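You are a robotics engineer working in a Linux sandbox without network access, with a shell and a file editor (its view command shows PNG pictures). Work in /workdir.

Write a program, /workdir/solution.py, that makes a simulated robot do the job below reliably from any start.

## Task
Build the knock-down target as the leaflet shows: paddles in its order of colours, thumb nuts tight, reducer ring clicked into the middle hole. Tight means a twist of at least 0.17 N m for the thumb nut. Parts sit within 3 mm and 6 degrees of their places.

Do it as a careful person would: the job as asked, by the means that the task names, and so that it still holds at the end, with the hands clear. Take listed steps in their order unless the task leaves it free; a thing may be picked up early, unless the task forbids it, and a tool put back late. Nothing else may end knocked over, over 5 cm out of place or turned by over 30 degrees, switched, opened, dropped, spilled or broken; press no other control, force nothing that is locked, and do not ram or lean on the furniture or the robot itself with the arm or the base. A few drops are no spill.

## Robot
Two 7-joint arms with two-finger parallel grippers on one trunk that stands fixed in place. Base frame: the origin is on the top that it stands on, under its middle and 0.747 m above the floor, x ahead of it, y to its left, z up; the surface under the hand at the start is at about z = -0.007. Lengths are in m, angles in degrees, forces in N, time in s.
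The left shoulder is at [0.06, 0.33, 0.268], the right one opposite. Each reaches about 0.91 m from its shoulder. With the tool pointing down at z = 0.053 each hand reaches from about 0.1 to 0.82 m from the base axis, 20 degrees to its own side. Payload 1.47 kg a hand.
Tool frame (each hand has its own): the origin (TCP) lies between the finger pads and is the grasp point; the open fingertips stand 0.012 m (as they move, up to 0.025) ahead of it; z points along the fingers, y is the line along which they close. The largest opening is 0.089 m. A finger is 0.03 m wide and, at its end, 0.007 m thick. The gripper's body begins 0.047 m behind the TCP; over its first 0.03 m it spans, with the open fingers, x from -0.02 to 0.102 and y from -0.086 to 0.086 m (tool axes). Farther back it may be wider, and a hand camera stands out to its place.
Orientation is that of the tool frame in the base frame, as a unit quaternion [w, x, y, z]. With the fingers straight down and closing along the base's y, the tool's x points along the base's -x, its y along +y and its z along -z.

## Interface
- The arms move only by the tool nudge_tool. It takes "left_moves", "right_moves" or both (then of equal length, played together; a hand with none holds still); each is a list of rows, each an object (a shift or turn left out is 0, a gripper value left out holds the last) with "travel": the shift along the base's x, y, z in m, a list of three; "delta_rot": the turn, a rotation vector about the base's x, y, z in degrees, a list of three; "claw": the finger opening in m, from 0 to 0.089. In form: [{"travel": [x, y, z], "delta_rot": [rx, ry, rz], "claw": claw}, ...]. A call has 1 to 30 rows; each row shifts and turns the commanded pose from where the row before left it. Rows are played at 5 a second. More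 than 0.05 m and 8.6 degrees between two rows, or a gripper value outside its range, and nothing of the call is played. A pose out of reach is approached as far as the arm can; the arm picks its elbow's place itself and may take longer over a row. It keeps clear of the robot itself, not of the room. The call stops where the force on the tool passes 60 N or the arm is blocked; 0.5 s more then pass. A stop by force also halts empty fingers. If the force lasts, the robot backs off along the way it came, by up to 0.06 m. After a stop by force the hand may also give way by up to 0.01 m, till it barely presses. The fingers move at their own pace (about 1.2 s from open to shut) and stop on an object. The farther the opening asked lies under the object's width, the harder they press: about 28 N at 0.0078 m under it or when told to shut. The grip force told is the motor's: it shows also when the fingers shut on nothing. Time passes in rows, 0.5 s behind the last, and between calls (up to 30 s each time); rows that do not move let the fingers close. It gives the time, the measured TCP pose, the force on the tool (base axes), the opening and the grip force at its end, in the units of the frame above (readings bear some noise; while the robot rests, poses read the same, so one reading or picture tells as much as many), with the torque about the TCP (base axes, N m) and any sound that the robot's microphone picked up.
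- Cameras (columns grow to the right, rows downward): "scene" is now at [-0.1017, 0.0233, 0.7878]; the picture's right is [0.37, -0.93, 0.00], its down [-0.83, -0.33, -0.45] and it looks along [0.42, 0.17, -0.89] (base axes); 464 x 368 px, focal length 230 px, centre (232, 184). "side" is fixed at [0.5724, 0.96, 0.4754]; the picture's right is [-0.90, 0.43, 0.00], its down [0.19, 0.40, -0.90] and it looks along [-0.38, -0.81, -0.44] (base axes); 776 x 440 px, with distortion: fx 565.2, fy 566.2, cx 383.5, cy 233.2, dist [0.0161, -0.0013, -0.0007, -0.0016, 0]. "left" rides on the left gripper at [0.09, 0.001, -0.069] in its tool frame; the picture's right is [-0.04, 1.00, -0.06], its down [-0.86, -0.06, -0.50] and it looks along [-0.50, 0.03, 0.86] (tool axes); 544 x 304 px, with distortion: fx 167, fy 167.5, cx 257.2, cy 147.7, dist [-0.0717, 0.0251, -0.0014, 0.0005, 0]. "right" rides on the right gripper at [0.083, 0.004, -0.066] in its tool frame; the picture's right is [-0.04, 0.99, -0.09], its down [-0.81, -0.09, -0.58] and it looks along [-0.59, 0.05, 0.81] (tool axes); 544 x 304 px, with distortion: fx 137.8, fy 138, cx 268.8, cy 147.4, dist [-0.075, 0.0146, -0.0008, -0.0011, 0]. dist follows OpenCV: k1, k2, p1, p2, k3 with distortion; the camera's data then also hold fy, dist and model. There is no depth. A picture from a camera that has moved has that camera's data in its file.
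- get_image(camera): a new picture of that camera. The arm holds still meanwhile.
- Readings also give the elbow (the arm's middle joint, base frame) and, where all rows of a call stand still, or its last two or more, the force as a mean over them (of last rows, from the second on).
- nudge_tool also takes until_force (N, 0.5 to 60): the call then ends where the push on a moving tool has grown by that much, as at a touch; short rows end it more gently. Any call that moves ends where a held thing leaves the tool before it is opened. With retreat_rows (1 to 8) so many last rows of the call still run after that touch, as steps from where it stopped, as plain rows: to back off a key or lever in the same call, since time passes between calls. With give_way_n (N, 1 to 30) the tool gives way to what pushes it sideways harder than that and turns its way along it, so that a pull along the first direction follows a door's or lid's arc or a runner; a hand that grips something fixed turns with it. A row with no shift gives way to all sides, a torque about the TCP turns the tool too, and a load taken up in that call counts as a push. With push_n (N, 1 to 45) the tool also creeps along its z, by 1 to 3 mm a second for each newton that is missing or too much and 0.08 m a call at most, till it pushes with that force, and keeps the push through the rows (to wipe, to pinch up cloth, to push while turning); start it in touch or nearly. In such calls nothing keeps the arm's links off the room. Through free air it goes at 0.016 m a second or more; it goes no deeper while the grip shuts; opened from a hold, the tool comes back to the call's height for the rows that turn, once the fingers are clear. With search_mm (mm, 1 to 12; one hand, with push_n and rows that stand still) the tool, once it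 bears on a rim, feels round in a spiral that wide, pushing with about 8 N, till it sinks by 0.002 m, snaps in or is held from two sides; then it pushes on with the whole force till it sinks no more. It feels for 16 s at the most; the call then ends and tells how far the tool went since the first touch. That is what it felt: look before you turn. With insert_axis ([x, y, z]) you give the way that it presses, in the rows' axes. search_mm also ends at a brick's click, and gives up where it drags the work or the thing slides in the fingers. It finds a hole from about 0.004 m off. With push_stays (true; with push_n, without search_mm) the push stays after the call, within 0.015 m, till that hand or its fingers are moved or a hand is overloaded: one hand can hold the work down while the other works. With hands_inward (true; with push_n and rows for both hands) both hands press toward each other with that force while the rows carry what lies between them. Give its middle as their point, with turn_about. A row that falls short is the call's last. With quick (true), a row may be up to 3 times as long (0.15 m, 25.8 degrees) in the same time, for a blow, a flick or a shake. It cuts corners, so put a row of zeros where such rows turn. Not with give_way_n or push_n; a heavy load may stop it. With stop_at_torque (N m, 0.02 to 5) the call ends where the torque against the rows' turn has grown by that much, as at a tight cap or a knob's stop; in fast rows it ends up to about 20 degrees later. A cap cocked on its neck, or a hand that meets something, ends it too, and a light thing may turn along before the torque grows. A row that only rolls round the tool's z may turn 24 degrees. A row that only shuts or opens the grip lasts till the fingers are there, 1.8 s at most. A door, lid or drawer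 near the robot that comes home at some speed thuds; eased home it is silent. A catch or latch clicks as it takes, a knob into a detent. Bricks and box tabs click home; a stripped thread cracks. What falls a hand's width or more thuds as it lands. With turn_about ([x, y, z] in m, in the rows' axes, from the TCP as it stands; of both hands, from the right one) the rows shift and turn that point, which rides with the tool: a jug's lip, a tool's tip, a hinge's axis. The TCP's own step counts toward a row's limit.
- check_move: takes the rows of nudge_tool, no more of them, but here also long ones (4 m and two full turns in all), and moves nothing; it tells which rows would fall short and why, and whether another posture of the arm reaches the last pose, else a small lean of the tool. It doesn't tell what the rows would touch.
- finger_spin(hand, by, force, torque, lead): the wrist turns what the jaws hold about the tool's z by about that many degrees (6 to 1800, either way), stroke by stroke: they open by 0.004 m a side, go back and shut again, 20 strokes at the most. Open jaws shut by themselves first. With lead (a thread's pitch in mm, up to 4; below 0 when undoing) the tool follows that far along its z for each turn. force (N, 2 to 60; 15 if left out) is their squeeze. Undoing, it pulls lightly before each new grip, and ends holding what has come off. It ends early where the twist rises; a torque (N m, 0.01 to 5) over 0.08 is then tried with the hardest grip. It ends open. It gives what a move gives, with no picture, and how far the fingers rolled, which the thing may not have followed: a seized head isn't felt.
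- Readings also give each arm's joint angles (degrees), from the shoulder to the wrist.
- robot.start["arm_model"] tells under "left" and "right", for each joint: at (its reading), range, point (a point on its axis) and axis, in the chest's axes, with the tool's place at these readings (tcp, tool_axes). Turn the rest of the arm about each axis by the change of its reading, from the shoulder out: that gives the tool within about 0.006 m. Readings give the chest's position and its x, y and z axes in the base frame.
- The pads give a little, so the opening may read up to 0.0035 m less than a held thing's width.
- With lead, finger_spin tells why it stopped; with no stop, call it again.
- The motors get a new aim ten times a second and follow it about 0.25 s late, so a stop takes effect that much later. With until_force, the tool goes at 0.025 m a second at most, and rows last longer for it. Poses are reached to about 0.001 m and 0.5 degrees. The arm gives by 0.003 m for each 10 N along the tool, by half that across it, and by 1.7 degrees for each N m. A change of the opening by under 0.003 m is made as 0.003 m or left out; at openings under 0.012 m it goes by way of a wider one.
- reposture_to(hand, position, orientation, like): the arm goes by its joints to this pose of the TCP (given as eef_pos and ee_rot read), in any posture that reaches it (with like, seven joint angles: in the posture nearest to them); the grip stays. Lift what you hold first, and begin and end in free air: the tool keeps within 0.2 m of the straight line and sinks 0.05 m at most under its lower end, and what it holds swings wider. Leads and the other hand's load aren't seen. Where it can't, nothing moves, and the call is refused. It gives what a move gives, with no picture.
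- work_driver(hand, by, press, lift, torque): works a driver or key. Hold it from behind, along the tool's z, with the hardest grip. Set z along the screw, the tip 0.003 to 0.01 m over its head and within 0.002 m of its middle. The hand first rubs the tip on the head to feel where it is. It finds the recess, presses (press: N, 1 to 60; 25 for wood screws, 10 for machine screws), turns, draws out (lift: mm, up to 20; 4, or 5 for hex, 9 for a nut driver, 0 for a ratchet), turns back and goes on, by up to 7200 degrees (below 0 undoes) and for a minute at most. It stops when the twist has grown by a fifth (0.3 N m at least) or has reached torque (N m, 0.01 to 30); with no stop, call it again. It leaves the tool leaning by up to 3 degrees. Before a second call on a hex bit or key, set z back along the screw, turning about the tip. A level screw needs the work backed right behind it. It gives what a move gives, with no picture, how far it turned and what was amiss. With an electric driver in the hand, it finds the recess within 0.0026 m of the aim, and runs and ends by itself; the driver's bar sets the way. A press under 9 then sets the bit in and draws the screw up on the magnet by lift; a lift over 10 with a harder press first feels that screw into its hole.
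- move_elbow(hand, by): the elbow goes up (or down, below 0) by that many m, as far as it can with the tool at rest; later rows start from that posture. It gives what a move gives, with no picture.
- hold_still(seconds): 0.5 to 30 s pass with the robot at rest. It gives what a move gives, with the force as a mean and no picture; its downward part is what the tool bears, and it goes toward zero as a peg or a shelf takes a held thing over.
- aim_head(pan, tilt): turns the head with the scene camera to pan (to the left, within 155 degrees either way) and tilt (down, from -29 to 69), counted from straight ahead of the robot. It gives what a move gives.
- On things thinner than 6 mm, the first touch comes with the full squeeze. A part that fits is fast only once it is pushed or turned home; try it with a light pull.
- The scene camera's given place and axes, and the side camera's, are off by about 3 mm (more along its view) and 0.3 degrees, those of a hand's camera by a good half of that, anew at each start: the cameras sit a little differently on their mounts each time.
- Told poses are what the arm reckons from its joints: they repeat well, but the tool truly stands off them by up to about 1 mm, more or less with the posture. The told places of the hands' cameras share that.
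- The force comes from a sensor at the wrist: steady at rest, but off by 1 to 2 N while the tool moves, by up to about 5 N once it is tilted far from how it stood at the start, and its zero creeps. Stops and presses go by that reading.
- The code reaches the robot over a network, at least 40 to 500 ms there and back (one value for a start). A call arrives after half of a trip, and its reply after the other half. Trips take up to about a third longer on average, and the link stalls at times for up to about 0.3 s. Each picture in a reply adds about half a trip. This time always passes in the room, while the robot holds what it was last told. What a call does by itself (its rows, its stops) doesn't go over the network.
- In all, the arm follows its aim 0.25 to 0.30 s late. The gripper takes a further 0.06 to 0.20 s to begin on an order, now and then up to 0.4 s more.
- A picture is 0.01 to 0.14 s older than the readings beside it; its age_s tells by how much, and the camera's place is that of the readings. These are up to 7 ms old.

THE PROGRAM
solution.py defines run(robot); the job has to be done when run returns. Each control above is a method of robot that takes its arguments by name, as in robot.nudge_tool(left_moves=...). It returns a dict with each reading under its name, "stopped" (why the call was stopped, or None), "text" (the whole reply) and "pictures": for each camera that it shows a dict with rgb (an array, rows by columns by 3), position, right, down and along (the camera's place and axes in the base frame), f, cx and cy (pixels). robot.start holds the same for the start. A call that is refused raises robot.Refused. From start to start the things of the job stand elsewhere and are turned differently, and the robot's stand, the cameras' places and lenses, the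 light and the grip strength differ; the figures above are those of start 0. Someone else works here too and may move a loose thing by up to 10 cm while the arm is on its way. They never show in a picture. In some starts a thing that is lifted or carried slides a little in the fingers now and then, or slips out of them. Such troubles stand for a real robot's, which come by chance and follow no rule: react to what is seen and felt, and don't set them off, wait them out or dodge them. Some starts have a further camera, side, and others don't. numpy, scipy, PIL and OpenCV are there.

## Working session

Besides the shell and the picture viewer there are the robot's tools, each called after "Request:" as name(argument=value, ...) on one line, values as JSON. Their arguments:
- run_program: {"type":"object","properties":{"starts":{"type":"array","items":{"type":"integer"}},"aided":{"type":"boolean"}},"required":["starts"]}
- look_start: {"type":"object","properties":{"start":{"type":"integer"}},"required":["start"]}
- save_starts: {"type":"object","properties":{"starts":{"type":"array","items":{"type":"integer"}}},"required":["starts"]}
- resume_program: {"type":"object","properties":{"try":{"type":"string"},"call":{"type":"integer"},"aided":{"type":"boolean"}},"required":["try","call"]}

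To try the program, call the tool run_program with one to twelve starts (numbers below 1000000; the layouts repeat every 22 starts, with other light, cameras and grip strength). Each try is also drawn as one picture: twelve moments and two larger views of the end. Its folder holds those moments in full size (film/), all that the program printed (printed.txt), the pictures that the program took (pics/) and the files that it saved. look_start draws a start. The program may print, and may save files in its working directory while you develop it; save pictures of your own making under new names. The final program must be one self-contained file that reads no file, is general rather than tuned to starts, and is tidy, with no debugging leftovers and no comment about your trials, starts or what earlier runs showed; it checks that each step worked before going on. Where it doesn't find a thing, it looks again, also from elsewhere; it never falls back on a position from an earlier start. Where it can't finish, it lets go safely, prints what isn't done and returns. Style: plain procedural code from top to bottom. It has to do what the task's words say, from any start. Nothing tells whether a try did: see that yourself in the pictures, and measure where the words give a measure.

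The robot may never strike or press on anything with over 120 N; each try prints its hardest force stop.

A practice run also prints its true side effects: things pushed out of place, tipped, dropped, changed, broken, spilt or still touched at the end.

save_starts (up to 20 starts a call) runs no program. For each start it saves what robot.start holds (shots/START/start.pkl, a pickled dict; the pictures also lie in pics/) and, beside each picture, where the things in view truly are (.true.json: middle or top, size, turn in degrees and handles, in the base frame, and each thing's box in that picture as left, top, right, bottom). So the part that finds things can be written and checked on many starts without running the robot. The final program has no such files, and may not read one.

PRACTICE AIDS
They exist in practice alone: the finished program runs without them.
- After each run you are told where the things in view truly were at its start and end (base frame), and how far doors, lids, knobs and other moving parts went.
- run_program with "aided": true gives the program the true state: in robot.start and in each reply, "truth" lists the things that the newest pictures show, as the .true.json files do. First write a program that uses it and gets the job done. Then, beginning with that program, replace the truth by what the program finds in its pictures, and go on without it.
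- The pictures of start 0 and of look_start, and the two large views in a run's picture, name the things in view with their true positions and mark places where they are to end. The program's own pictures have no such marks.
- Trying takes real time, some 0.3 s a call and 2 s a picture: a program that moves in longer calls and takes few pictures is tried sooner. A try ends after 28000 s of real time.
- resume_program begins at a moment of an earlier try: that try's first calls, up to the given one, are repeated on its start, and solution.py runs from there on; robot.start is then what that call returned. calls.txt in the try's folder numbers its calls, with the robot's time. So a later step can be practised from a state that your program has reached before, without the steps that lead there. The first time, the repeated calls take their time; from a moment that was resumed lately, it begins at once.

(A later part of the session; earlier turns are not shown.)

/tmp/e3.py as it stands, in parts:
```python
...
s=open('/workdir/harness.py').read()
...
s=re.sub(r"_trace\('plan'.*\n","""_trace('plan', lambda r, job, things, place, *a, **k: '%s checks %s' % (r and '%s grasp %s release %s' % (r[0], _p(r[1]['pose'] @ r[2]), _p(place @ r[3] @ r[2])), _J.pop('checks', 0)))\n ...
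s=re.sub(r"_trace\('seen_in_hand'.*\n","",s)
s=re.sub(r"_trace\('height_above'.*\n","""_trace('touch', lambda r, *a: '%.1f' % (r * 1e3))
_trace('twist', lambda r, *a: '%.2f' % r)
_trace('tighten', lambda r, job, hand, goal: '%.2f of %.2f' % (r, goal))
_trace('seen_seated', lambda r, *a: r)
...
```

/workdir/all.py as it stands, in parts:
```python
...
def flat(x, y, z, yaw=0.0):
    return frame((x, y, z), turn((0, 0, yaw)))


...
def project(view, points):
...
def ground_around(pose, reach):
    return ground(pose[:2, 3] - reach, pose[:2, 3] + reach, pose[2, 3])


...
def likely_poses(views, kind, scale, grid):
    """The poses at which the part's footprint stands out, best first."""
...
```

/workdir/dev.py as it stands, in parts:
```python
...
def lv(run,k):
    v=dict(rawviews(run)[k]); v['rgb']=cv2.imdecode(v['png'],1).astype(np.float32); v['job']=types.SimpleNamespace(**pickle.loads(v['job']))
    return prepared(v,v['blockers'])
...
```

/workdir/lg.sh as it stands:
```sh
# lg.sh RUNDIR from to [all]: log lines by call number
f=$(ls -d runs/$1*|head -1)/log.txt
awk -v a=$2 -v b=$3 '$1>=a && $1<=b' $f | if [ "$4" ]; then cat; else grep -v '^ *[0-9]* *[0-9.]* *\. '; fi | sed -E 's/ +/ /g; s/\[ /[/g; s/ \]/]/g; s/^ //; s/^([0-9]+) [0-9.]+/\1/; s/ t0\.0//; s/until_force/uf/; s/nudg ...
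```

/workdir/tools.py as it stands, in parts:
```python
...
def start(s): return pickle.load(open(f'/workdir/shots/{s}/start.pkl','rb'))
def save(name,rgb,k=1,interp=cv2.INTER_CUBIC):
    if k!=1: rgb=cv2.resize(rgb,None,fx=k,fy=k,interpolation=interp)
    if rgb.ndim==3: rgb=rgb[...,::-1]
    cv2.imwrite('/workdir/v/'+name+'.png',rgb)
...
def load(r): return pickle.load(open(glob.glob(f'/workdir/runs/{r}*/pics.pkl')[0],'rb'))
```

```bash
cd /workdir && cat > sn.py <<'EOF'
import sys,re,glob
for d in sorted(glob.glob('runs/%s*'%sys.argv[1])):
    print(d); out=None; py=None
    for l in open(d+'/log.txt'):
        if '> screw_down' in l: out=[l.split()[0]]; py=None
        elif out is not None:
            m=re.search(r'\. (\w+) (\w) .* y(-?[\d.]+) t.* J3 (-?\d+)',l)
            if m:
                y=float(m[3])
                if len(out)==1: out.append(m[2])
                if 'stop_at' in l: out.append('%d%s(%s)'%((py-y+5)%360-5,'T' if 'torque grew' in l else 'R' if 'out of reach' in l else '',m[4]))
                if m[1]=='move_': out.append('E'+m[4])
                py=y
            if '= tighten' in l: out.append('['+l.split()[4]+']')
            if '= touch' in l or '!!!' in l: print('  ',' '.join(out)[:int(sys.argv[2]) if len(sys.argv)>2 else 330],'|',' '.join(l.split()[3:6])); out=None
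EOF
python sn.py 020 260
```

```text
runs/020_start0
   528 l E43 300(-11) 299(-15) 300(-12) 300(-15) 300(-15) 300(-13) 23T(33) [0.24] [0.29] | touch -1.1
   708 l 103R(24) 225R(24) 299(23) 107R(24) 210R(24) 231R(-76) E-68 [0.01] E-68 18R(-76) E-71 [0.03] E-70 18R(-76) E-68 [0.03] E-70 19R(-77) E-75 [0.03] E-75 19R(-77) E-70 [0.06] E-70 19R(-77) E-70 [0.04] E-70 20R(-78) E-70 [0.07] E-67 20R(-78) E-70 20R(-78) E-71 | touch the robot
runs/020_start11
   588 l 300(6) 300(4) 299(3) 300(2) 300(0) 299(-0) 52T(32) [0.29] | touch -1.2
   730 l 300(-37) 300(-37) 300(-37) 300(-37) 300(-38) 300(-38) 52T(17) [0.29] | touch -1.1
   858 l E73 299(22) 300(22) 300(19) 300(19) 300(19) 300(18) 58T(52) [0.26] | touch -1.2
   983 l E120 300(144) 300(144) 300(146) 300(150) 300(148) 300(149) 54T(128) [0.26] | touch -1.2
runs/020_start3
   797 l E30 300(-24) 299(-26) 300(-26) 300(-25) 300(-24) 300(-24) 300(-26) 143T(5) [0.20] [0.25] | touch -0.7
   972 r E30 300(-26) 300(-25) 300(-25) 299(-24) 300(-26) 300(-25) 300(-26) 150T(4) [0.15] [0.20] [0.22] | touch -0.7
   1253 r 93T(10) [0.01] 300(24) 299(29) 300(33) 300(35) 300(36) 300(37) 299T(37) [0.26] | touch -0.6
   1543 r 300(-0) 300(6) 300(10) 300(13) 300(13) 299(11) 300(12) 153T(20) [0.23] [0.22] [0.24] | touch -0.7
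runs/020_start4
   524 l 300(-16) 300(-10) 299(-7) 300(-5) 300(-3) 291T(-2) [0.20] [0.24] | touch -1.2
   701 l 300(-37) 300(-38) 300(-37) 300(-38) 300(-37) 293T(-36) [0.12] 1T(26) [0.28] | touch -0.9
   964 r 300(-11) 300(-13) 300(-11) 300(-11) 299(-10) 296T(-9) [0.26] | touch -0.9
   1104 r 300(-29) 300(-28) 300(-30) 300(-30) 300(-30) 298T(-29) [0.21] [0.23] | touch -1.1
runs/020_start7
   519 l E20 300(-35) 300(-35) 300(-36) 300(-36) 300(-35) 300(-36) 152T(-8) [0.17] [0.19] [0.20] [0.18] | screw_down the nut
   811 l E24 2T(24) [0.20] [0.20] [0.23] | touch -1.1
   1067 r 300(-23) 300(-22) 300(-22) 300(-21) 300(-19) E3 300(-47) 48T(-5) [0.19] [0.23] [0.20] [0.19] | touch -0.7
   1338 r 300(-26) 300(-24) 299(-23) 299(-22) 300(-21) 299(-21) 5T(28) [0.18] [0.22] [0.24] | touch -0.4
   1575 r 299(-34) 300(-34) 299(-34) 299(-33) 300(-34) 300(-33) 62T(12) [0.20] [0.19] [0.19] [0.23] | touch -0.3
runs/020_start9
   524 l E16 300(-31) 300(-29) 300(-30) 300(-28) 300(-27) 300(-28) 300(-29) 131T(-2) [0.16] [0.21] [0.23] | touch -1.0
   733 l 300(-38) 300(-39) 299(-40) 300(-38) 300(-39) 300(-40) 300(-39) 135T(-3) [0.18] [0.26] | touch -1.0
   898 l E70 300(18) 299(18) 300(15) 300(11) 300(13) 300(12) 299(12) 149T(34) [0.20] [0.23] | touch -0.8
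   1088 l E94 299(120) 300(112) E102 299(114) E96 300(119) 300(116) E117 300(122) 300(117) 161T(110) [0.15] [0.19] [0.20] [0.20] | touch -0.8
```

```bash
cd /workdir && sed -i "s/| cut -c1-/| sed -E 's\/ ?stops so far.*\/\/; s\/stop_at_torque: \/ST\/; s\/stopped in row \/@\/; s\/\\\\((left|right) hand\\\\): \/\/' | cut -c1-/" lg.sh; W=330 sh lg.sh 020_start0 719 765 all | grep -v ' l 1 ' ; grep -n -m1 'stops so far' runs/020_start0/log.txt | cut -c1-400; grep -n -m1 'stops so far' runs/020_start7/log.txt | cut -c1-400; python -c "
import pickle;s=pickle.load(open('shots/0/start.pkl','rb'));print(s['arm_model']['left'])"
```

```text
720 . l 23 uf: 6 [254.2 304.7 80.3] y-60.0 t0.3 F [0.5, -0.2, -0.2] M [0.04, 0.05, -0.01] g 0.0329 0.0 J3 22
723 . l 10 [254.2 304.9 80.] y142.7 t0.1 F [0.0, -0.1, -0.5] M [0.03, -0.01, -0.02] g 0.0329 0.0 J3 24
726 . l 14 ST0.08 [254.7 305.5 79.4] y39.2 t0.1 F [0.6, -0.1, -0.3] M [0.03, 0.06, 0.0] g 0.0241 16.0 J3 24 left hand out of reach, approached as far as the arm can: row 5 (row 5: the arm would meet the robots body; short by 0.0 m and 4.0 degrees)
728 . l 5 [253.8 305.3 79.2] y143.1 t0.3 F [0.1, -0.1, -0.5] M [0.05, 0.02, -0.01] g 0.0333 0.1 J3 24
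731 . l 14 ST0.08 [254.4 304.3 79.6] y-82.6 t0.1 F [1.1, -3.9, -0.4] M [0.0, -0.01, -0.02] g 0.0234 16.1 J3 24 left hand out of reach, approached as far as the arm can: row 11 (row 11: the arm would meet the robots body; short by 0.0 m and 11.0 degrees)
733 . l 11 [253.6 305.1 79.2] y81.5 t0.2 F [0.1, -0.1, -0.4] M [0.02, 0.01, -0.01] g 0.0329 0.0 J3 24 left hand out of reach, approached as far as the arm can: row 9 (row 9: the arm would meet the robots body; short by 0.0 m and 21.0 degrees)
734 . l 8 [253.5 305. 79.] y89.0 t0.3 F [0.2, 0.0, -0.5] M [0.01, 0.02, -0.01] g 0.0329 0.1 J3 24 left hand out of reach, approached as far as the arm can: row 2 (row 2: the arm would meet the robots body; short by 0.0 m and 8.0 degrees)
735 . l 7 [254.5 305.6 79.] y143.2 t0.1 F [0.4, -0.1, -0.4] M [0.03, 0.06, -0.02] g 0.0329 0.1 J3 23
738 . l 14 ST0.08 [254.4 305.1 78.5] y-157.4 F [-0.5, -0.2, -0.4] M [0.03, 0.02, -0.03] g 0.0234 16.6 J3 23
740 . l 14 [254.7 305.3 78.1] y24.9 t0.1 F [0.1, -0.2, -0.3] M [0.04, 0.01, -0.01] g 0.0329 0.1 J3 24 left hand out of reach, approached as far as the arm can: row 9 (row 9: the arm would meet the robots body; short by 0.0 m and 11.0 degrees)
741 . l 15 [254.8 305.3 78.1] y32.9 t0.1 F [0.2, -0.2, -0.1] M [0.04, 0.03, -0.02] g 0.0329 0.1 J3 24 left hand out of reach, approached as far as the arm can: row 2 (row 2: the arm would meet the robots body; short by 0.0 m and 8.0 degrees)
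742 . l 14 [254.9 305.3 78.2] y32.9 t0.1 F [0.2, -0.2, -0.1] M [0.04, 0.03, -0.01] g 0.0329 0.1 J3 24 left hand out of reach, approached as far as the arm can: row 1 (row 1: the arm would meet the robots body; short by 0.0 m and 8.0 degrees)
743 . l 14 [254.9 305.3 78.2] y32.9 t0.1 F [0.2, -0.1, -0.1] M [0.03, 0.03, -0.02] g 0.0329 0.0 J3 24 left hand out of reach, approached as far as the arm can: row 1 (row 1: the arm would meet the robots body; short by 0.0 m and 8.0 degrees)
745 . l 14 ST0.08 [254.7 304.6 77.9] y-74.7 t0.1 F [0.3, -4.4, -0.5] M [0.0, 0.04, 0.0] g 0.0224 18.8 J3 24 left hand out of reach, approached as far as the arm can: row 6 (row 6: the arm would meet the robots body; short by 0.0 m and 22.0 degrees)
747 . l 10 [254.7 305.2 77.9] y143.0 t0.1 F [0.2, -0.3, -0.2] M [0.06, 0.03, -0.03] g 0.0336 0.0 J3 24
752 . l 14 ST0.08 [254.3 305.2 77.3] y-67.8 t0.1 F [-0.8, 0.2, -0.4] M [0.1, -0.16, -0.04] g 0.0231 17.8 J3 24 left hand out of reach, approached as far as the arm can: row 10 (row 10: the arm would meet the robots body; short by 0.0 m and 4.0 degrees)
754 . l 10 [254.8 305.4 77.] y-43.4 t0.3 F [0.1, -0.4, -0.2] M [0.07, 0.02, -0.01] g 0.0336 0.1 J3 24 left hand out of reach, approached as far as the arm can: row 2 (row 2: the arm would meet the robots body; short by 0.0 m and 18.0 degrees)
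755 . l 24 [254.8 305.4 77.] y-27.8 t0.3 F [0.1, -0.3, -0.3] M [0.05, 0.01, -0.02] g 0.0336 0.0 J3 24 left hand out of reach, approached as far as the arm can: row 3 (row 3: the arm would meet the robots body; short by 0.0 m and 8.0 degrees)
756 . l 22 [254.8 305.4 77.] y-15.9 t0.2 F [0.1, -0.2, -0.3] M [0.04, 0.01, -0.02] g 0.0336 0.1 J3 24 left hand out of reach, approached as far as the arm can: row 2 (row 2: the arm would meet the robots body; short by 0.0 m and 4.0 degrees)
757 . l 20 [254.8 305.3 76.8] y-4.1 t0.3 F [0.1, -0.4, -0.2] M [0.07, 0.02, -0.02] g 0.0336 0.0 J3 24 left hand out of reach, approached as far as the arm can: row 2 (row 2: the arm would meet the robots body; short by 0.0 m and 4.0 degrees)
759 . l 14 ST0.08 [254.2 307.8 76.4] y124.3 t0.9 F [1.5, -2.7, 0.3] M [-0.01, 0.13, -0.04] g 0.0234 15.6 J3 -76 left hand out of reach, approached as far as the arm can: row 12 (row 12: joint 2, 7 at its end (1 is at the shoulder); short by 0.001 m and 21.0 degrees) the left upper arm leant on something, up to 38 N hardest press
762 . move_ l 0 [254.1 307.5 76.1] y143.4 t1.0 F [0.4, -0.1, -0.3] M [0.04, 0.05, -0.02] g 0.0329 0.0 J3 -68 hardest press of base, trunk or arm so far: 35 N
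35:  34   68.7       . nudge l 23 {'until_force': 5} [295.7 202.9  25.5] y-90.5 t0.3 F [0.1, 0.2, 0.1] M [0.0, -0.01, 0.0] g 0.0066 0.0 J3 29  stops so far: 1, the hardest at 60 N stopped in row 14 (left hand): the force on the tool passed its limit at 60 N (the readings are from after the stop)
1839:1909 2559.6       . nudge r 17 {'until_force': 48} [339.2 237.2  79.4] y22.3 t0.2 F [-1.0, -0.9, 1.9] M [0.02, -0.01, -0.03] g 0.0061 0.1 J3 -4  heard: snap stops so far: 1, the hardest at 62 N stopped in row 3 (right hand): the force on the tool passed its limit at 62 N (the readings are from after the stop)
{'at': [-61.87, -24.58, 23.18, 120.01, 9.48, 82.9, 138.21], 'range': [[-175.0, 175.0], [-116.0, 118.0], [-175.0, 175.0], [-3.0, 181.0], [-175.0, 175.0], [-95.0, 178.0], [-175.0, 175.0]], 'point': [[0.06, 0.33, 0.0], [0.06, 0.33, 0.0], [0.0025, 0.2225, 0.2665], [0.0414, 0.2515, 0.2866], [0.3105, 0.4747, 0.32], [0.3105, 0.4747, 0.32], [0.3671, 0.5253, 0.223]], 'axis': [[0.0, 0.0, -1.0], [-0.8819, 0.4715, 0.0], [0.1961, 0.3669, -0.9094], [-0.6419, 0.7491, 0.1638], [-0.74, -0.6612, 0.1237], [-0.6663, 0.7457, 0.0002], [0.0002, -0.0001, 1.0]], 'slides': [False, False, False, False, False, False, False], 'tcp': [0.3671, 0.5253, 0.0732], 'tool_axes': [[-1.0, 0.0003, 0.0002], [0.0003, 1.0, 0.0001], [-0.0002, 0.0001, -1.0]]}
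```

```bash
cd /workdir && cat > sq.py <<'EOF'
import sys,re
out=[]
for l in open('runs/%s/log.txt'%sys.argv[1]):
    n=int(l.split()[0])
    if int(sys.argv[2])<=n<=int(sys.argv[3]):
        m=re.search(r'\. (\w+) (\w) .* y(-?[\d.]+) t.* M \[.*, (.*?)\] g ([\d.]+) ([\d.]+)',l)
        if m: out.append('\n' if float(m[6])<3 and out and out[-1]!='\n' else '' if float(m[6])<3 else ' %.0f:%s/%.1f'%(float(m[3]),m[4].replace('0.','.'),float(m[5])*1e3)+('' if out and out[-1]!='\n' else '/%sN'%m[6]))
        out=[o for o in out if o]
        if '= twist' in l and out and out[-1]!='\n': out.append('(%s)'%l.split()[-1].replace('0.','.'))
print(''.join(out))
EOF
python sq.py 020_start7 560 793; python sq.py 020_start9 1150 1360; W=260 sh lg.sh 020_start7 1868 1914 all | grep -v 'look #\|fit' | cut -c1-230
```

```text
 151:.06/22.9/16.6N -149:.05/21.6
 151:.06/22.9/16.8N -149:.05/21.6
 151:.05/22.9/16.8N -1:-.12/21.6
 151:.08/23.1/27.7N 149:.05/22.9 145:.1/22.9 143:.05/22.5 140:.03/22.5 136:-.05/22.1 134:.16/21.6 131:.25/21.6(.12) 128:.22/21.6(.13) 125:.31/21.6(.14) 122:.29/21.6(.19) 119:.3/21.6(.18) 116:.3/21.6(.19) 114:.4/21.6(.20) 110:.35/22.1(.19) 107:.36/22.5(.20) 104:.32/22.9(.20)
 151:.06/22.5/28.1N 149:.35/22.5(.19) 146:.26/22.9(.20) 142:.28/22.9(.17) 140:.22/23.1(.16) 137:.22/23.1(.15) 133:.19/23.1(.14) 130:.14/23.1 127:.13/22.9 124:.09/22.9 121:.03/22.5 118:-.02/22.1 115:.04/21.6 113:.27/21.6(.18) 110:.39/22.1(.22) 107:.35/22.1(.22) 104:.32/22.5(.22)
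 151:.07/22.1/28.8N 149:.35/22.5(.22) 146:.31/22.5(.24) 143:.31/22.9(.19) 140:.28/22.9(.20) 137:.26/23.1(.19) 134:.22/23.1(.10) 130:.19/23.1(.13) 128:.15/23.1 124:.11/22.9 121:.09/22.9 118:.05/22.5 115:.02/22.1 112:.01/21.6 110:.26/21.2(.15) 107:.39/21.6(.24) 104:.36/22.1(.24)
 151:.13/21.6/27.8N 149:.39/22.1(.22) 146:.34/22.5(.20) 143:.35/22.5(.22) 140:.31/22.9(.22) 137:.26/22.9(.20) 134:.26/23.1(.23) 131:.24/23.1(.18) 128:.16/23.1 124:.17/23.1(.10) 121:.14/22.9 118:.08/22.9 115:.03/22.5 112:.03/22.1 109:-.04/21.6 106:.25/21.2(.22) 104:.43/21.6(.21)

 106:.01/24.4/27.5N 103:.01/24.4 100:.03/24.4 97:.03/24.4 94:.07/24.4 91:.12/24.4 88:.15/24.4 85:.24/24.4(.10) 82:.28/24.4(.12) 80:.32/24.4(.16) 77:.32/24.9(.16) 73:.32/24.9(.13) 70:.28/25.2(.15) 68:.23/25.2(.09) 64:.2/25.2(.10) 61:.19/25.2(.09) 58:.15/25.2
 106:.05/25.2/28.2N 103:.16/25.2(-.03) 101:.12/25.2 97:.05/24.9 94:.03/24.9 91:.01/24.4 88:-.06/24.1 85:.1/23.5 83:.36/23.5(.15) 80:.43/23.5(.15) 77:.49/23.5(.18) 74:.44/24.1(.19) 71:.37/24.4(.17) 68:.28/24.9(.15) 65:.25/24.9(.18) 62:.23/25.2(.17) 58:.24/25.2(.11)
 106:.06/25.2/27.7N 104:.23/25.2(.12) 101:.2/25.2(.08) 98:.15/25.2(.05) 94:.15/25.2(.03) 92:.1/25.2 88:.06/24.9 85:.03/24.9 82:-.01/24.4 79:-.07/24.1 76:.2/23.5(.09) 74:.42/23.5(.18) 71:.42/24.1(.20) 68:.31/24.4(.19) 65:.34/24.9(.17) 62:.28/24.9(.19) 59:.28/25.2(.14)
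 106:.01/24.9/28.1N 103:.28/25.2(.15) 100:.24/25.2(.10) 98:.22/25.2(.09) 94:.19/25.2(.04) 91:.15/25.2(-.00) 88:.09/25.2 85:.05/24.9 82:.03/24.9 79:-.01/24.4 76:-.06/24.1 73:.24/23.5(.10) 70:.23/23.5(.19) 68:.34/24.1(.21)
1868 . r 20 [338.4 235. 117.2] y172.2 t0.2 F [-0.5, 0.2, 0.0] M [-0.02, -0.04, -0.03] g 0.0313 27.5 J3 5 
1868 > insert right ring (28, 0, 40.5)
1871 . r 7 uf: 6 [338.5 235.5 85.6] y172.2 F [-0.1, 0.1, -0.1] M [-0.01, 0.0, -0.02] g 0.0313 27.3 J3 6 
1872 . r 1 [337.7 234. 80.] y172.7 t0.1 F [0.0, 0.2, 0.0] M [-0.01, 0.02, -0.03] g 0.0313 27.8 J3 6 
1873 . r 1 [337. 235.3 80.2] y172.7 t0.1 F [0.0, -0.1, -0.1] M [0.04, 0.02, -0.02] g 0.0313 27.3 J3 6 
1874 . r 1 [338.3 235.5 80.1] y172.2 t0.1 F [-0.1, -0.4, -0.1] M [0.07, 0.01, -0.02] g 0.0313 26.9 J3 6 
1875 . r 12 uf: 6 [338.4 234.5 70.9] y172.2 t0.1 F [0.8, -0.4, 1.1] M [0.05, 0.04, -0.02] g 0.0313 27.7 J3 6 @12 TOUCH
1875 = insert True [0.6 -0.3 0.9] r[-0. -0.2 -0.2]
1875 > let_go right
1876 . r 1 [337.3 234.3 70.7] y172.2 t0.1 F [-0.3, 0.0, 0.4] M [0.02, -0.02, -0.02] g 0.0393 0.2 J3 6 
1877 . r 5 [337.5 234.1 160.1] y172.2 F [0.0, 0.1, 0.0] M [-0.01, 0.03, -0.02] g 0.0393 0.0 J3 7 
1879 = seen_seated True
1879 > click_in ring (28, 0, 40.5)
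1879 > hover ring (28, 0, 40.5)
1879 > ready right
1880 . r 1 [337.7 234.3 170.2] y172.2 t0.1 F [-0.2, 0.2, -0.2] M [-0.01, -0.02, -0.03] g 0.0393 0.0 J3 7 
1881 . r 14 [312.2 231.3 190.4] y66.0 t0.5 F [0.0, 0.1, -0.2] M [0.0, 0.01, -0.03] g 0.0393 0.0 J3 -10 
1882 . repos r 0 [312.4 231.6 189.8] y65.8 t0.2 F [-0.4, 0.0, -0.1] M [0.02, -0.03, -0.01] g 0.0393 0.1 J3 -1 
1885 = plan right grasp [338. 234.6 73.3] y22.4 release [338. 234.6 73.3] y22.4 t0.0 checks 4
1886 . r 1 [312.3 231.6 190.2] y65.8 t0.2 F [-0.2, -0.1, 0.0] M [0.03, -0.01, -0.02] g 0.0699 0.1 J3 -1 
1889 . r 6 [338.9 234. 163.3] y22.1 t0.2 F [-0.2, 0.3, 0.1] M [-0.04, -0.02, -0.02] g 0.0699 0.0 J3 -8 
1890 . r 1 [339.2 234.8 138.] y22.1 t0.2 F [-0.2, 0.3, -0.2] M [-0.05, -0.01, -0.03] g 0.0699 0.1 J3 -8 
1891 . r 1 [338.9 235.6 137.9] y22.1 t0.2 F [-0.3, 0.2, -0.1] M [-0.02, -0.04, -0.02] g 0.012 0.0 J3 -8 
1892 . r 10 uf: 6 [339.1 235.3 89.6] y22.4 t0.2 F [-0.3, 0.4, 0.4] M [-0.05, -0.02, -0.02] g 0.012 0.0 J3 -7 
1893 . r 29 uf: 15 [339.2 235.9 80.9] y22.4 F [0.0, 0.2, 1.1] M [0.01, 0.0, -0.02] g 0.012 0.1 J3 -7 @18 TOUCH
1893 = touch 3.1
1894 . r 4 [339. 234.5 140.2] y22.4 t0.2 F [-0.2, -0.1, 0.2] M [0.02, -0.01, -0.02] g 0.012 0.1 J3 -7 
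1895 . r 1 [339.2 235.1 137.5] y22.4 t0.2 F [-0.2, -0.2, 0.1] M [0.04, -0.03, -0.03] g 0.012 0.0 J3 -7 
1896 . r 1 [339.2 235.1 137.7] y22.4 t0.2 F [0.0, 0.0, -0.2] M [0.02, 0.02, -0.02] g 0.012 0.1 J3 -7 
1897 . r 10 uf: 6 [338.5 234.4 89.4] y22.4 t0.2 F [-0.1, 0.1, 0.0] M [-0.01, 0.0, -0.03] g 0.012 0.0 J3 -6 
1898 . r 30 uf: 26 [339.2 234.2 80.4] y22.5 t0.4 F [0.0, -0.2, 1.1] M [-0.02, -0.04, -0.02] g 0.0027 0.0 J3 -6 @22 TOUCH
1898 = touch 2.6
1899 . r 4 [338.5 233. 140.2] y22.5 t0.3 F [-0.3, -0.2, -0.1] M [0.05, -0.03, -0.03] g 0.0115 0.0 J3 -6 
1900 . r 1 [338.6 235. 138.2] y22.0 t0.3 F [-0.4, 0.1, 0.0] M [0.0, -0.04, -0.02] g 0.0115 0.0 J3 -6 
1901 . r 1 [338.6 234.7 138.] y22.0 t0.3 F [-0.3, 0.1, 0.0] M [-0.01, -0.03, -0.02] g 0.0115 0.1 J3 -6 
1902 . r 10 uf: 6 [338.9 234.5 89.2] y22.5 t0.3 F [-0.1, -0.1, 0.0] M [0.02, 0.0, -0.03] g 0.0115 0.0 J3 -5 
1903 . r 30 uf: 37 [340.4 239.5 80.6] y22.4 t0.1 F [-1.8, -2.4, 7.1] M [-0.02, 0.2, -0.02] g 0.012 0.1 J3 -5 @29 TOUCH
1903 = touch 2.8
1904 . r 4 [339.8 239.2 139.7] y22.5 t0.2 F [0.1, 0.2, -0.3] M [-0.03, 0.04, -0.02] g 0.0124 0.1 J3 -5 
1905 . r 1 [338.9 235. 137.4] y22.5 t0.3 F [-0.2, 0.0, 0.2] M [0.02, -0.01, -0.02] g 0.0124 0.1 J3 -5 
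1906 . r 1 [338.8 234.8 137.3] y22.5 t0.3 F [-0.2, 0.1, 0.0] M [0.0, -0.01, -0.02] g 0.0124 0.0 J3 -5 
1907 . r 10 uf: 6 [338.9 235.3 89.8] y22.0 t0.2 F [0.0, 0.0, 0.0] M [0.01, 0.01, -0.02] g 0.0124 0.0 J3 -4 
1908 . r 30 uf: 48 [340.7 238.5 80.3] y22.3 t0.3 F [-8.0, -15.0, 38.9] M [-0.67, 0.37, -0.02] g 0.008 5.4 J3 -4 
1909 . r 17 uf: 48 [339.2 237.2 79.4] y22.3 t0.2 F [-1.0, -0.9, 1.9] M [0.02, -0.01, -0.03] g 0.0061 0.1 J3 -4 heard: snap
1909 = touch 1.6
1910 . r 4 [340.4 237.2 138.3] y22.3 t0.3 F [0.0, 0.1, 0.0] M [0.0, 0.02, -0.03] g 0.012 0.0 J3 -4
1910 > back_off
1911 . r 1 [340.4 237.4 138.6] y22.3 t0.3 F [-0.2, 0.0, 0.0] M [0.01, -0.01, -0.03] g 0.0181 0.1 J3 -4
1912 . r 1 [340.2 237.3 170.1] y22.3 t0.3 F [-0.4, 0.2, 0.0] M [-0.02, -0.04, -0.03] g 0.0181 0.0 J3 -4
1912 > park right
1913 . r 4 [340. 238. 299.4] y22.3 t0.3 F [-0.2, 0.3, -0.4] M [-0.03, -0.02, -0.02] g 0.0181 0.0 J3 -3
1914 . repos r 0 [420.1 -399.7 400.7] y59.9 t0.3 F [-0.1, -0.2, 0.2] M [0.03, -0.02, -0.03] g 0.0181 0.0 J3 -0
```

```bash
cd /workdir && for r in 3 4 9 11; do echo == $r; n=$(grep '> insert.*ring' runs/020_start$r/log.txt | awk '{print $1}'); W=260 sh lg.sh 020_start$r $n 9999 all | grep 'TOUCH\|heard\|= touch\|= insert\|push_n'; done; for r in 0 3 4 7 9 11; do W=200 sh lg.sh 020_start$r 1 70 all | grep 'uf: 5'; done; grep -B6 -A3 snap runs/017_start1/printed.txt runs/016_start1/printed.txt | cut -c1-200
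```

```text
== 3
1779 . r 12 uf: 6 [285.5 108.5 74.2] y159.3 t0.3 F [1.2, -1.1, 1.5] M [0.04, 0.05, -0.01] g 0.0333 25.2 J3 -8 @12 TOUCH
1779 = insert True [0.7 0.1 0.9] r[-0.2 0.1 0.]
1797 . r 29 uf: 15 [286.2 109.2 83.8] y159.2 t0.1 F [0.6, -1.3, 2.6] M [0.04, 0.13, -0.01] g 0.012 0.1 J3 6 @16 TOUCH
1797 = touch 3.0
1802 . r 30 uf: 26 [286.1 109.9 82.4] y159.2 t0.2 F [1.2, -0.2, 1.6] M [0.08, 0.13, -0.02] g 0.012 0.7 J3 7 heard: snap @19 TOUCH
1802 = touch 1.6
== 4
1259 . l 12 uf: 6 [384.4 153.9 79.] y11.4 t0.2 F [-1.3, -0.1, 0.5] M [0.02, -0.12, 0.01] g 0.0333 23.1 J3 8 @8 TOUCH
1260 . l 3 push_n: 8, search_mm: 4 [382.2 153.1 74.7] y12.2 t0.6 F [-0.7, 0.6, 1.4] M [0.04, -0.14, 0.01] g 0.0333 23.2 J3 8 the left tool went since the first touch: [-0.0021, -0.0006, -0.0041] @3 it sank and bears again, or is held from two sides
1260 = insert True [-2.3 -1.1 0.8] r[0.5 0.2 0.6]
1280 . l 23 uf: 5 [384.9 153.9 83.9] y-18.3 t0.2 F [-1.1, -0.6, 1.1] M [0.1, -0.13, 0.02] g 0.012 0.1 J3 2 @11 TOUCH
1280 = touch 2.7
1295 . l 29 uf: 15 [384.9 154.4 83.9] y-18.5 t0.2 F [-1.3, -0.2, 1.8] M [0.06, -0.12, 0.02] g 0.012 0.2 J3 3 @15 TOUCH
1295 = touch 2.7
1300 . l 30 uf: 26 [384.9 153.9 83.9] y-18.2 t0.3 F [-1.1, -0.4, 1.7] M [0.09, -0.14, 0.02] g 0.012 0.0 J3 4 @17 TOUCH
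1300 = touch 2.7
1305 . l 30 uf: 37 [384.3 154.4 84.1] y-18.4 t0.4 F [-1.9, -0.4, 3.1] M [0.04, -0.15, 0.01] g 0.012 0.0 J3 4 @22 TOUCH
1305 = touch 2.9
1310 . l 30 uf: 48 [383.9 154.3 82.6] y-18.6 t0.3 F [-1.5, -1.3, 3.6] M [0.06, -0.18, 0.01] g 0.012 0.0 J3 4 heard: snap @25 TOUCH
1310 = touch 1.4
== 9
1392 . l 12 uf: 6 [329.4 167.6 79.1] y-21.6 t0.3 F [-0.4, -2.4, 0.9] M [0.34, -0.01, 0.02] g 0.0345 23.7 J3 52 @8 TOUCH
1392 = insert True [-0.3 -0.5 4.4] r[0.2 -0. -0.2]
1412 . l 23 uf: 5 [330.2 168.3 85.6] y-21.6 t0.1 F [-0.1, -2.2, 1.5] M [0.34, 0.01, 0.02] g 0.0125 0.0 J3 54 @10 TOUCH
1412 = touch 2.9
1427 . l 29 uf: 15 [329.2 168.2 84.8] y-21.3 t0.2 F [-0.2, -2.5, 0.7] M [0.39, -0.04, 0.02] g 0.0116 0.1 J3 53 heard: snap @14 TOUCH
1427 = touch 2.1
1432 . l 30 uf: 26 [329.5 168.4 84.6] y-21.3 F [-0.5, -2.1, 1.5] M [0.36, -0.05, 0.02] g 0.0116 0.1 J3 53 @17 TOUCH
1432 = touch 1.9
== 11
1088 . l 12 uf: 6 [350.9 182.9 82.] y-14.3 t0.3 F [0.2, 0.0, 0.3] M [0.02, 0.07, 0.0] g 0.0364 23.4 J3 59 @9 TOUCH
1088 = insert True [-0.3 -0.2 4.2] r[-0.2 0.1 -0.1]
1105 . l 29 uf: 15 [351.7 182.1 89.2] y-14.3 F [0.0, -0.2, 1.4] M [0.02, 0.08, 0.0] g 0.012 0.1 J3 56 @14 TOUCH
1105 = touch 2.9
1110 . l 30 uf: 26 [350.8 182.4 87.9] y-13.7 t0.1 F [0.4, -0.5, 0.7] M [0.06, 0.05, 0.0] g 0.012 0.1 J3 57 heard: snap @18 TOUCH
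1110 = touch 1.6
34 . l 23 uf: 5 [295.7 202.9 25.5] y-90.5 t0.3 F [0.1, 0.2, 0.1] M [0.0, -0.01, 0.0] g 0.0066 0.0 J3 29
67 . r 23 uf: 5 [295.7 202.5 25.3] y89.0 F [0.0, 0.0, 0.7] M [-0.05, -0.01, 0.01] g 0.0066 0.1 J3 6
34 . l 23 uf: 5 [250.2 124.8 24.1] y-98.2 F [0.6, -0.2, 0.4] M [0.01, 0.09, 0.0] g 0.0061 0.2 J3 -75 @14 TOUCH
67 . r 23 uf: 5 [248.5 125.2 23.9] y81.6 t0.1 F [-0.2, 0.1, 0.9] M [-0.07, -0.02, 0.01] g 0.0051 0.1 J3 3 @14 TOUCH
34 . l 23 uf: 5 [350.7 157. 30.3] y-92.8 t0.2 F [0.1, 0.1, 0.0] M [0.01, 0.02, 0.0] g 0.0057 0.1 J3 -6 @12 TOUCH
67 . r 23 uf: 5 [350.9 156.7 30.2] y86.8 t0.1 F [-0.3, 0.1, 0.4] M [-0.04, -0.01, 0.0] g 0.0051 0.1 J3 6 @12 TOUCH
34 . l 23 uf: 5 [305.5 228.6 26.9] y-82.0 t0.2 F [0.0, 0.5, 0.8] M [-0.08, 0.02, 0.0] g 0.0063 0.1 J3 25 @13 TOUCH
67 . r 23 uf: 5 [305.9 228.5 26.4] y97.5 t0.2 F [-0.2, -0.2, 0.4] M [-0.03, -0.01, 0.0] g 0.0057 0.0 J3 6 @14 TOUCH
34 . l 23 uf: 5 [290.5 170.7 29.8] y-96.2 F [0.0, -0.4, 0.0] M [0.06, -0.01, 0.0] g 0.0055 0.0 J3 31 @14 TOUCH
67 . r 23 uf: 5 [291. 171.6 30.4] y84.0 t0.1 F [-0.2, 0.2, 0.4] M [-0.06, -0.03, 0.0] g 0.0052 0.0 J3 3 @13 TOUCH
34 . l 23 uf: 5 [312.9 182.9 24.9] y-89.2 F [-0.1, -0.1, 0.6] M [0.03, -0.02, 0.0] g 0.0052 0.1 J3 35 @13 TOUCH
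67 . r 23 uf: 5 [312.8 183.6 24.6] y90.9 F [-0.2, -0.5, 0.1] M [0.06, -0.04, 0.0] g 0.0068 0.1 J3 6 @13 TOUCH
runs/017_start1/printed.txt-press t 249.7 B [30.35  0.43 81.2 ] ('err', array([0.7, 0.1, 3.1]), array([ 0.12, -0.11,  0.  ])) F [0.0, 2.6, 4.3] M [0.04, -0.02, 0.0] g 0.0352 25.8  []
runs/017_start1/printed.txt-press t 250.5 B [29.86  0.76 78.  ] ('err', array([0.2, 0.4, 0.9]), array([ 0.23, -0.11,  0.  ])) F [1.0, 4.9, 0.2] M [0.14, 0.01, 0.02] g 0.0352 26.1  []
runs/017_start1/printed.txt-press t 251.4 B [30.07  0.85 77.5 ] ('err', array([0.4, 0.5, 1.4]), array([0.11, 0.  , 0.  ])) F [-0.3, 2.8, 2.5] M [0.11, 0.02, 0.01] g 0.0352 26.5  []
runs/017_start1/printed.txt-press t 252.2 B [29.97  0.85 77.5 ] ('err', array([0.3, 0.5, 2.4]), array([ 0.23, -0.11,  0.  ])) F [0.4, 3.1, 2.7] M [0.11, 0.0, 0.03] g 0.0352 26.0  []
runs/017_start1/printed.txt-press t 253.0 B [30.08  1.05 77.4 ] ('err', array([0.4, 0.7, 3.3]), array([ 0.23, -0.11,  0.  ])) F [0.1, 2.3, 4.1] M [0.1, 0.01, 0.02] g 0.0352 26.2  []
runs/017_start1/printed.txt-press t 253.8 B [30.18  1.14 77.3 ] ('err', array([0.5, 0.8, 4.2]), array([ 0.23, -0.11,  0.  ])) F [-0.2, 1.3, 5.7] M [0.08, 0.03, 0.0] g 0.0352 26.5  []
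runs/017_start1/printed.txt:press t 254.7 B [30.3   1.44 76.4 ] ('err', array([0.6, 1.1, 4.3]), array([ 0.12, -0.11,  0.  ])) F [0.3, 3.0, 5.5] M [-0.04, 0.1, 0.01] g 0.0352 26.2  ['heard: snap']
runs/017_start1/printed.txt-press t 255.5 B [30.29  1.34 76.4 ] ('err', array([0.6, 1. , 5.3]), array([ 0.12, -0.11,  0.  ])) F [-0.3, 3.1, 6.8] M [-0.08, 0.08, 0.0] g 0.0352 26.5  []
runs/017_start1/printed.txt-press t 256.4 B [30.3   1.44 76.4 ] ('err', array([0.6, 1.1, 6.3]), array([ 0.12, -0.11,  0.  ])) F [-0.6, 2.0, 8.6] M [-0.09, 0.12, 0.0] g 0.0352 26.7  []
runs/017_start1/printed.txt-press t 257.2 B [30.2   1.44 76.4 ] ('err', array([0.5, 1.1, 7.3]), array([ 0.12, -0.11,  0.  ])) F [-1.1, 1.0, 10.2] M [-0.11, 0.12, 0.0] g 0.0352 26.1  []
```

```bash
cd /workdir && W=210 sh lg.sh 020_start3 234 238 all | grep -v '= fit'; W=250 sh lg.sh 020_start3 305 313 all| grep -v 'look #';  W=250 sh lg.sh 020_start3 588 596 all| grep -v 'look #'; W=200 sh lg.sh 020_start3 1199 1199;  W=200 sh lg.sh 020_start3 1401 1401; W=200 sh lg.sh 020_start3 1451 1451;W=200 sh lg.sh 020_start3 1489 1489; W=200 sh lg.sh 020_start7 966 968 all
```

```text
234 = look #35
234 = find_parts paddle [0.75 orange]
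235 . l 1 [113.5 -48.1 112.3] y-39.8 t0.1 F [0.4, 0.2, 0.1] M [-0.04, 0.09, 0.01] g 0.022 0.1 J3 82 
236 . l 13 uf: 6 [115.2 -48.8 47.1] y-39.4 t0.3 F [0.3, -0.1, -0.2] M [0.01, 0.07, 0.01] g 0.022 0.0 J3 103 
237 . l 7 uf: 6 [114.8 -49. 27.6] y-39.3 t0.2 F [0.6, 0.0, 0.3] M [-0.01, 0.1, 0.01] g 0.022 0.0 J3 109 
238 . l 1 [114.8 -49. 27.6] y-39.3 t0.2 F [0.6, 0.3, 0.4] M [-0.04, 0.1, 0.0] g 0.0025 0.1 J3 109 
238 !!! pick the fingers did not get hold of the paddle
238 > back_off
305 . r 5 [124. -118.5 112.5] y142.1 t0.1 F [-0.1, 0.1, 0.1] M [-0.01, -0.02, 0.0] g 0.0116 19.9 J3 -2 TRUE [132. -124.] y-128.0 t0 z[0.076, 0.086]
305 > carry right
306 = way_round [array([105., -37.]), array([126., 103.])]
307 . r 16 [243.4 86.2 112.5] y171.7 t0.3 F [-0.4, 0.2, 0.1] M [-0.04, -0.07, 0.0] g 0.0116 20.5 J3 -4 TRUE [253. 85.] y-98.0 t0 z[0.076, 0.086]
307 > insert right paddle (-0.3, -40, 20)
309 = fit back sup 0.89 d [0.1 -0.8 0.] r[0. 0. 0.1] at [257.2 123. 0.] y-8.2 TRUE [257. 123.] y-98.0 t0 z[-0.009, 0.048]
310 . r 10 uf: 6 [243.1 85.6 66.8] y171.7 t0.3 F [-0.3, 0.0, 0.3] M [-0.01, -0.05, 0.01] g 0.0116 20.8 J3 -8 TRUE [253. 85.] y-98.0 t0 z[0.031, 0.04]
311 . r 1 [243.5 85.5 61.4] y171.9 t0.2 F [0.0, -0.1, 0.3] M [0.01, -0.01, 0.0] g 0.0116 20.3 J3 -8 TRUE [253. 85.] y-98.0 t0 z[0.025, 0.035]
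312 . r 17 uf: 6 [243.8 86.2 56.] y171.9 t0.3 F [-0.4, 0.0, 0.3] M [-0.05, -0.06, 0.01] g 0.0116 19.9 J3 -7 TRUE [253. 85.] y-98.0 t0 z[0.02, 0.03] @8 TOUCH
313 . r 3 push_n: 8, search_mm: 4 [246.4 77.3 47.1] y173.2 t0.6 F [2.8, 8.7, 5.8] M [0.07, -0.07, -0.16] g 0.012 20.6 J3 -5 TRUE [256. 77.] y-97.0 t1 z[0.011, 0.021] the right tool went since the first touch: [0.0036, -0.0089, -0.0001]
313 !!! insert the paddle does not go into its place
313 > back_off
313 > set_down right
588 = way_round []
589 . r 2 [197.2 16.5 130.4] y54.0 t0.5 F [0.5, -0.3, 0.3] M [0.04, 0.07, -0.01] g 0.0156 22.1 J3 6 TRUE [197. 17.] y-175.0 t1 z[0.076, 0.111]
589 > insert right spacer (-53, -108, 8)
591 = fit back sup 0.95 d [0.2 -0.4 0.] r[0. 0. 0.] at [260. 115.9 0.] y-6.0 TRUE [260. 116.] y-96.0 t0 z[-0.009, 0.048]
592 . r 4 uf: 6 [197.4 16.5 111.2] y53.9 t0.5 F [0.5, -0.2, 0.7] M [0.03, 0.07, -0.01] g 0.0156 21.7 J3 6 TRUE [198. 17.] y-175.0 t1 z[0.057, 0.092]
593 . r 1 [197.7 16.6 106.9] y53.9 t0.5 F [0.5, -0.3, 0.5] M [0.04, 0.07, -0.01] g 0.0156 22.1 J3 6 TRUE [198. 17.] y-175.0 t1 z[0.053, 0.088]
594 . r 1 [197.4 16.2 106.4] y53.9 t0.3 F [0.5, -0.3, 0.7] M [0.05, 0.07, -0.01] g 0.0156 21.6 J3 6 TRUE [197. 16.] y-175.0 t0 z[0.052, 0.087]
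595 . r 30 uf: 6 [197.3 16.4 88.6] y53.9 t0.2 F [0.4, -0.3, 0.5] M [0.03, 0.05, -0.01] g 0.0156 21.7 J3 7 TRUE [197. 16.] y-175.0 t0 z[0.034, 0.07] @18 TOUCH
596 . r 3 push_n: 8, search_mm: 4 [199.8 9. 53.3] y53.7 t1.2 F [0.6, -0.2, 1.4] M [0.04, 0.1, -0.01] g 0.0156 21.7 J3 7 TRUE [200. 9.] y-176.0 t0 z[-0.001, 0.034] the right tool went since the first touch: [0.0024, -0.0072, -0.0002] @3 it sank and be
596 !!! insert the spacer does not go into its place
596 > back_off
596 > set_down right
1199 = look #125
1199 = fit nut sup 0.82 d [-0.3 -0.7 0.] r[0. 0. 0.] at [341.6 26.2 0.] y0.0 TRUE [342. 27.] y162.0 t0 z[-0.009, 0.007]
1199 = fit nut sup 0.31 d [1.2 -0.8 0.] r[0. 0. 0.] at [325.2 -31.8 0.] y0.0 TRUE [342. 27.] y162.0 t0 z[-0.009, 0.007]
1199 = find_parts nut [0.80 ]
1199 !!! pick the nut is no longer where it was seen
1199 > back_off
1401 = look #138
1401 = fit nut sup 0.21 d [2.2 -0.5 0.] r[0. 0. 0.] at [174.4 -3.3 0.] y0.0 TRUE [199. 10.] y78.0 t0 z[0.036, 0.052]
1401 = fit nut sup 0.65 d [-4. 0.4 0.] r[0. 0. 0.] at [320.2 -30.4 0.] y0.0 TRUE [199. 10.] y78.0 t0 z[0.036, 0.052]
1401 = find_parts nut []
1401 !!! pick the nut is no longer where it was seen
1401 > back_off
1451 = look #146
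1451 = fit nut sup 0.88 d [3.3 1.3 0.] r[0. 0. 0.] at [321.4 -30.3 0.] y0.0 TRUE [199. 10.] y78.0 t0 z[0.036, 0.052]
1451 = find_parts nut [0.71 ]
1451 !!! pick the nut is no longer where it was seen
1451 > back_off
1489 = look #154
1489 = fit nut sup 0.35 d [-6. -2.1 0.] r[0. 0. 0.] at [165.6 -4.6 0.] y0.0 TRUE [199. 10.] y78.0 t0 z[0.036, 0.052]
1489 = fit nut sup 0.58 d [-3.3 0.4 0.] r[0. 0. 0.] at [320.3 -30.1 0.] y0.0 TRUE [199. 10.] y78.0 t0 z[0.036, 0.052]
1489 = find_parts nut []
1489 !!! pick the nut is no longer where it was seen
1489 > back_off
966 . l 7 uf: 6 [426.1 296.8 29.] y-60.1 t0.2 F [0.0, 0.2, -0.6] M [-0.02, 0.01, 0.05] g 0.0323 0.1 J3 18 
967 . l 1 [426. 296.7 28.9] y-60.1 t0.4 F [0.3, 0.1, -0.5] M [0.0, 0.03, 0.05] g 0.0229 22.8 J3 18 
968 . l 5 [425.9 296.7 114.5] y-60.1 t0.3 F [0.1, 0.0, -0.7] M [0.02, 0.02, 0.05] g 0.0137 0.1 J3 19 TRUE [426. 297.] y176.0 t0 z[-0.006, 0.009] @5 the held thing left the tool
968 !!! pick the nut slipped out of the fingers
968 > back_off
```

```bash
cd /workdir && cat > crop.py <<'EOF'
from dev import *
def crop(v,p,half=0.045,size=300):
    c=project(v,np.array([p]))[0]; r=half*v['lens'][0,0]/np.linalg.norm(np.array(p)-v['eye']); k=size/(2*r)
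    M=np.array([[k,0,size/2-k*c[0]],[0,k,size/2-k*c[1]]])
    return cv2.warpAffine((255*(v['rgb']/255)**0.8).astype(np.uint8),M,(size,size),flags=cv2.INTER_CUBIC),M
EOF
python - <<'EOF'
from crop import *
ims=[]
for k in (14,15,125,138,146,154,162,163):
    v=lv('020_start3',k); ims.append(crop(v,(.322,-.03,.008),.06)[0]); print(k,v['n'],v['hand'],v['lens'][0,0],[(t['pose'][:2,3]*1e3).round().tolist()+[round(t['merit'],2)] for t in v['job'].loose if t['kind']=='nut'])
save(np.vstack([np.hstack(ims[:4]),np.hstack(ims[4:])]),'a')
EOF
grep -n "def save" -A4 tools.py
```

```text
14 81 right 162.8 []
15 84 right 162.8 []
125 1199 right 162.8 [[320.0, -29.0, np.float64(0.78)], [341.0, 28.0, np.float64(0.65)]]
138 1401 right 162.8 [[320.0, -29.0, np.float64(0.67)]]
146 1451 right 162.8 [[170.0, 18.0, np.float64(0.51)]]
154 1489 right 162.8 [[320.0, -28.0, np.float64(0.7)]]
162 1526 right 162.8 [[320.0, -29.0, np.float64(0.63)]]
163 1535 right 162.8 []
9:def save(name,rgb,k=1,interp=cv2.INTER_CUBIC):
10-    if k!=1: rgb=cv2.resize(rgb,None,fx=k,fy=k,interpolation=interp)
11-    if rgb.ndim==3: rgb=rgb[...,::-1]
12-    cv2.imwrite('/workdir/v/'+name+'.png',rgb)
13-def grid(ims,n):Traceback (most recent call last):
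  File "<stdin>", line 5, in <module>
  File "/workdir/tools.py", line 11, in save
    if rgb.ndim==3: rgb=rgb[...,::-1]
       ^^^^^^^^
AttributeError: 'str' object has no attribute 'ndim'
```

View /workdir/v/a.png

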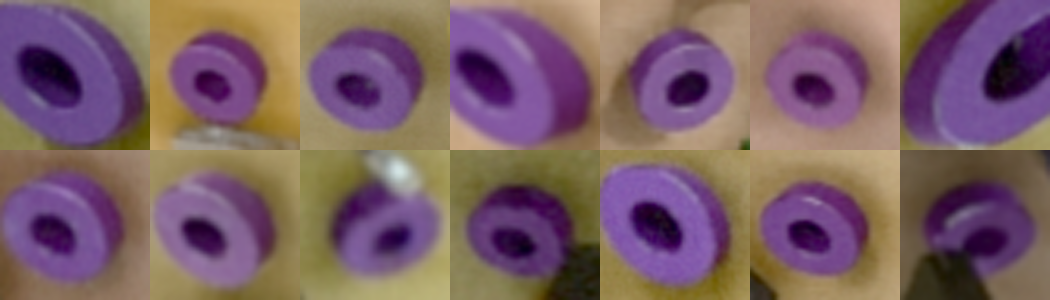

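```bash
cd /workdir && python - <<'EOF'
from crop import *
ims=[]
for k in (14,15,125,138,146,154,162,163):
    v=lv('020_start3',k); ims.append(crop(v,(.322,-.03,.008),.06,240)[0])
save('a',np.vstack([np.hstack(ims[:4]),np.hstack(ims[4:])]))
for k in (125,138,146,154):
    v=lv('020_start3',k); print([(round(float(s),2),(p[:2,3]*1e3).round()) for s,p in likely_poses([v],'nut',v['job'].scale,ground_around(flat(.32,-.029,0),.16))[:6]])
EOF
```

```text
[(0.92, array([278.,  25.])), (0.91, array([282.,  73.])), (0.88, array([342.,  27.])), (0.54, array([324., -31.])), (0.47, array([432., 119.])), (0.42, array([450., -33.]))]
[(0.93, array([276.,  25.])), (0.9, array([280.,  71.])), (0.71, array([172.,  -3.])), (0.57, array([324., -31.])), (0.47, array([432., 119.])), (0.41, array([450., -33.]))]
[(0.92, array([290.,  33.])), (0.88, array([292.,  79.])), (0.83, array([320., -31.])), (0.82, array([188.,   9.])), (0.63, array([296., 119.])), (0.46, array([262., -23.]))]
[(0.92, array([276.,  25.])), (0.9, array([282.,  73.])), (0.71, array([172.,  -3.])), (0.58, array([324., -31.])), (0.46, array([432., 119.])), (0.42, array([330.,   1.]))]
```

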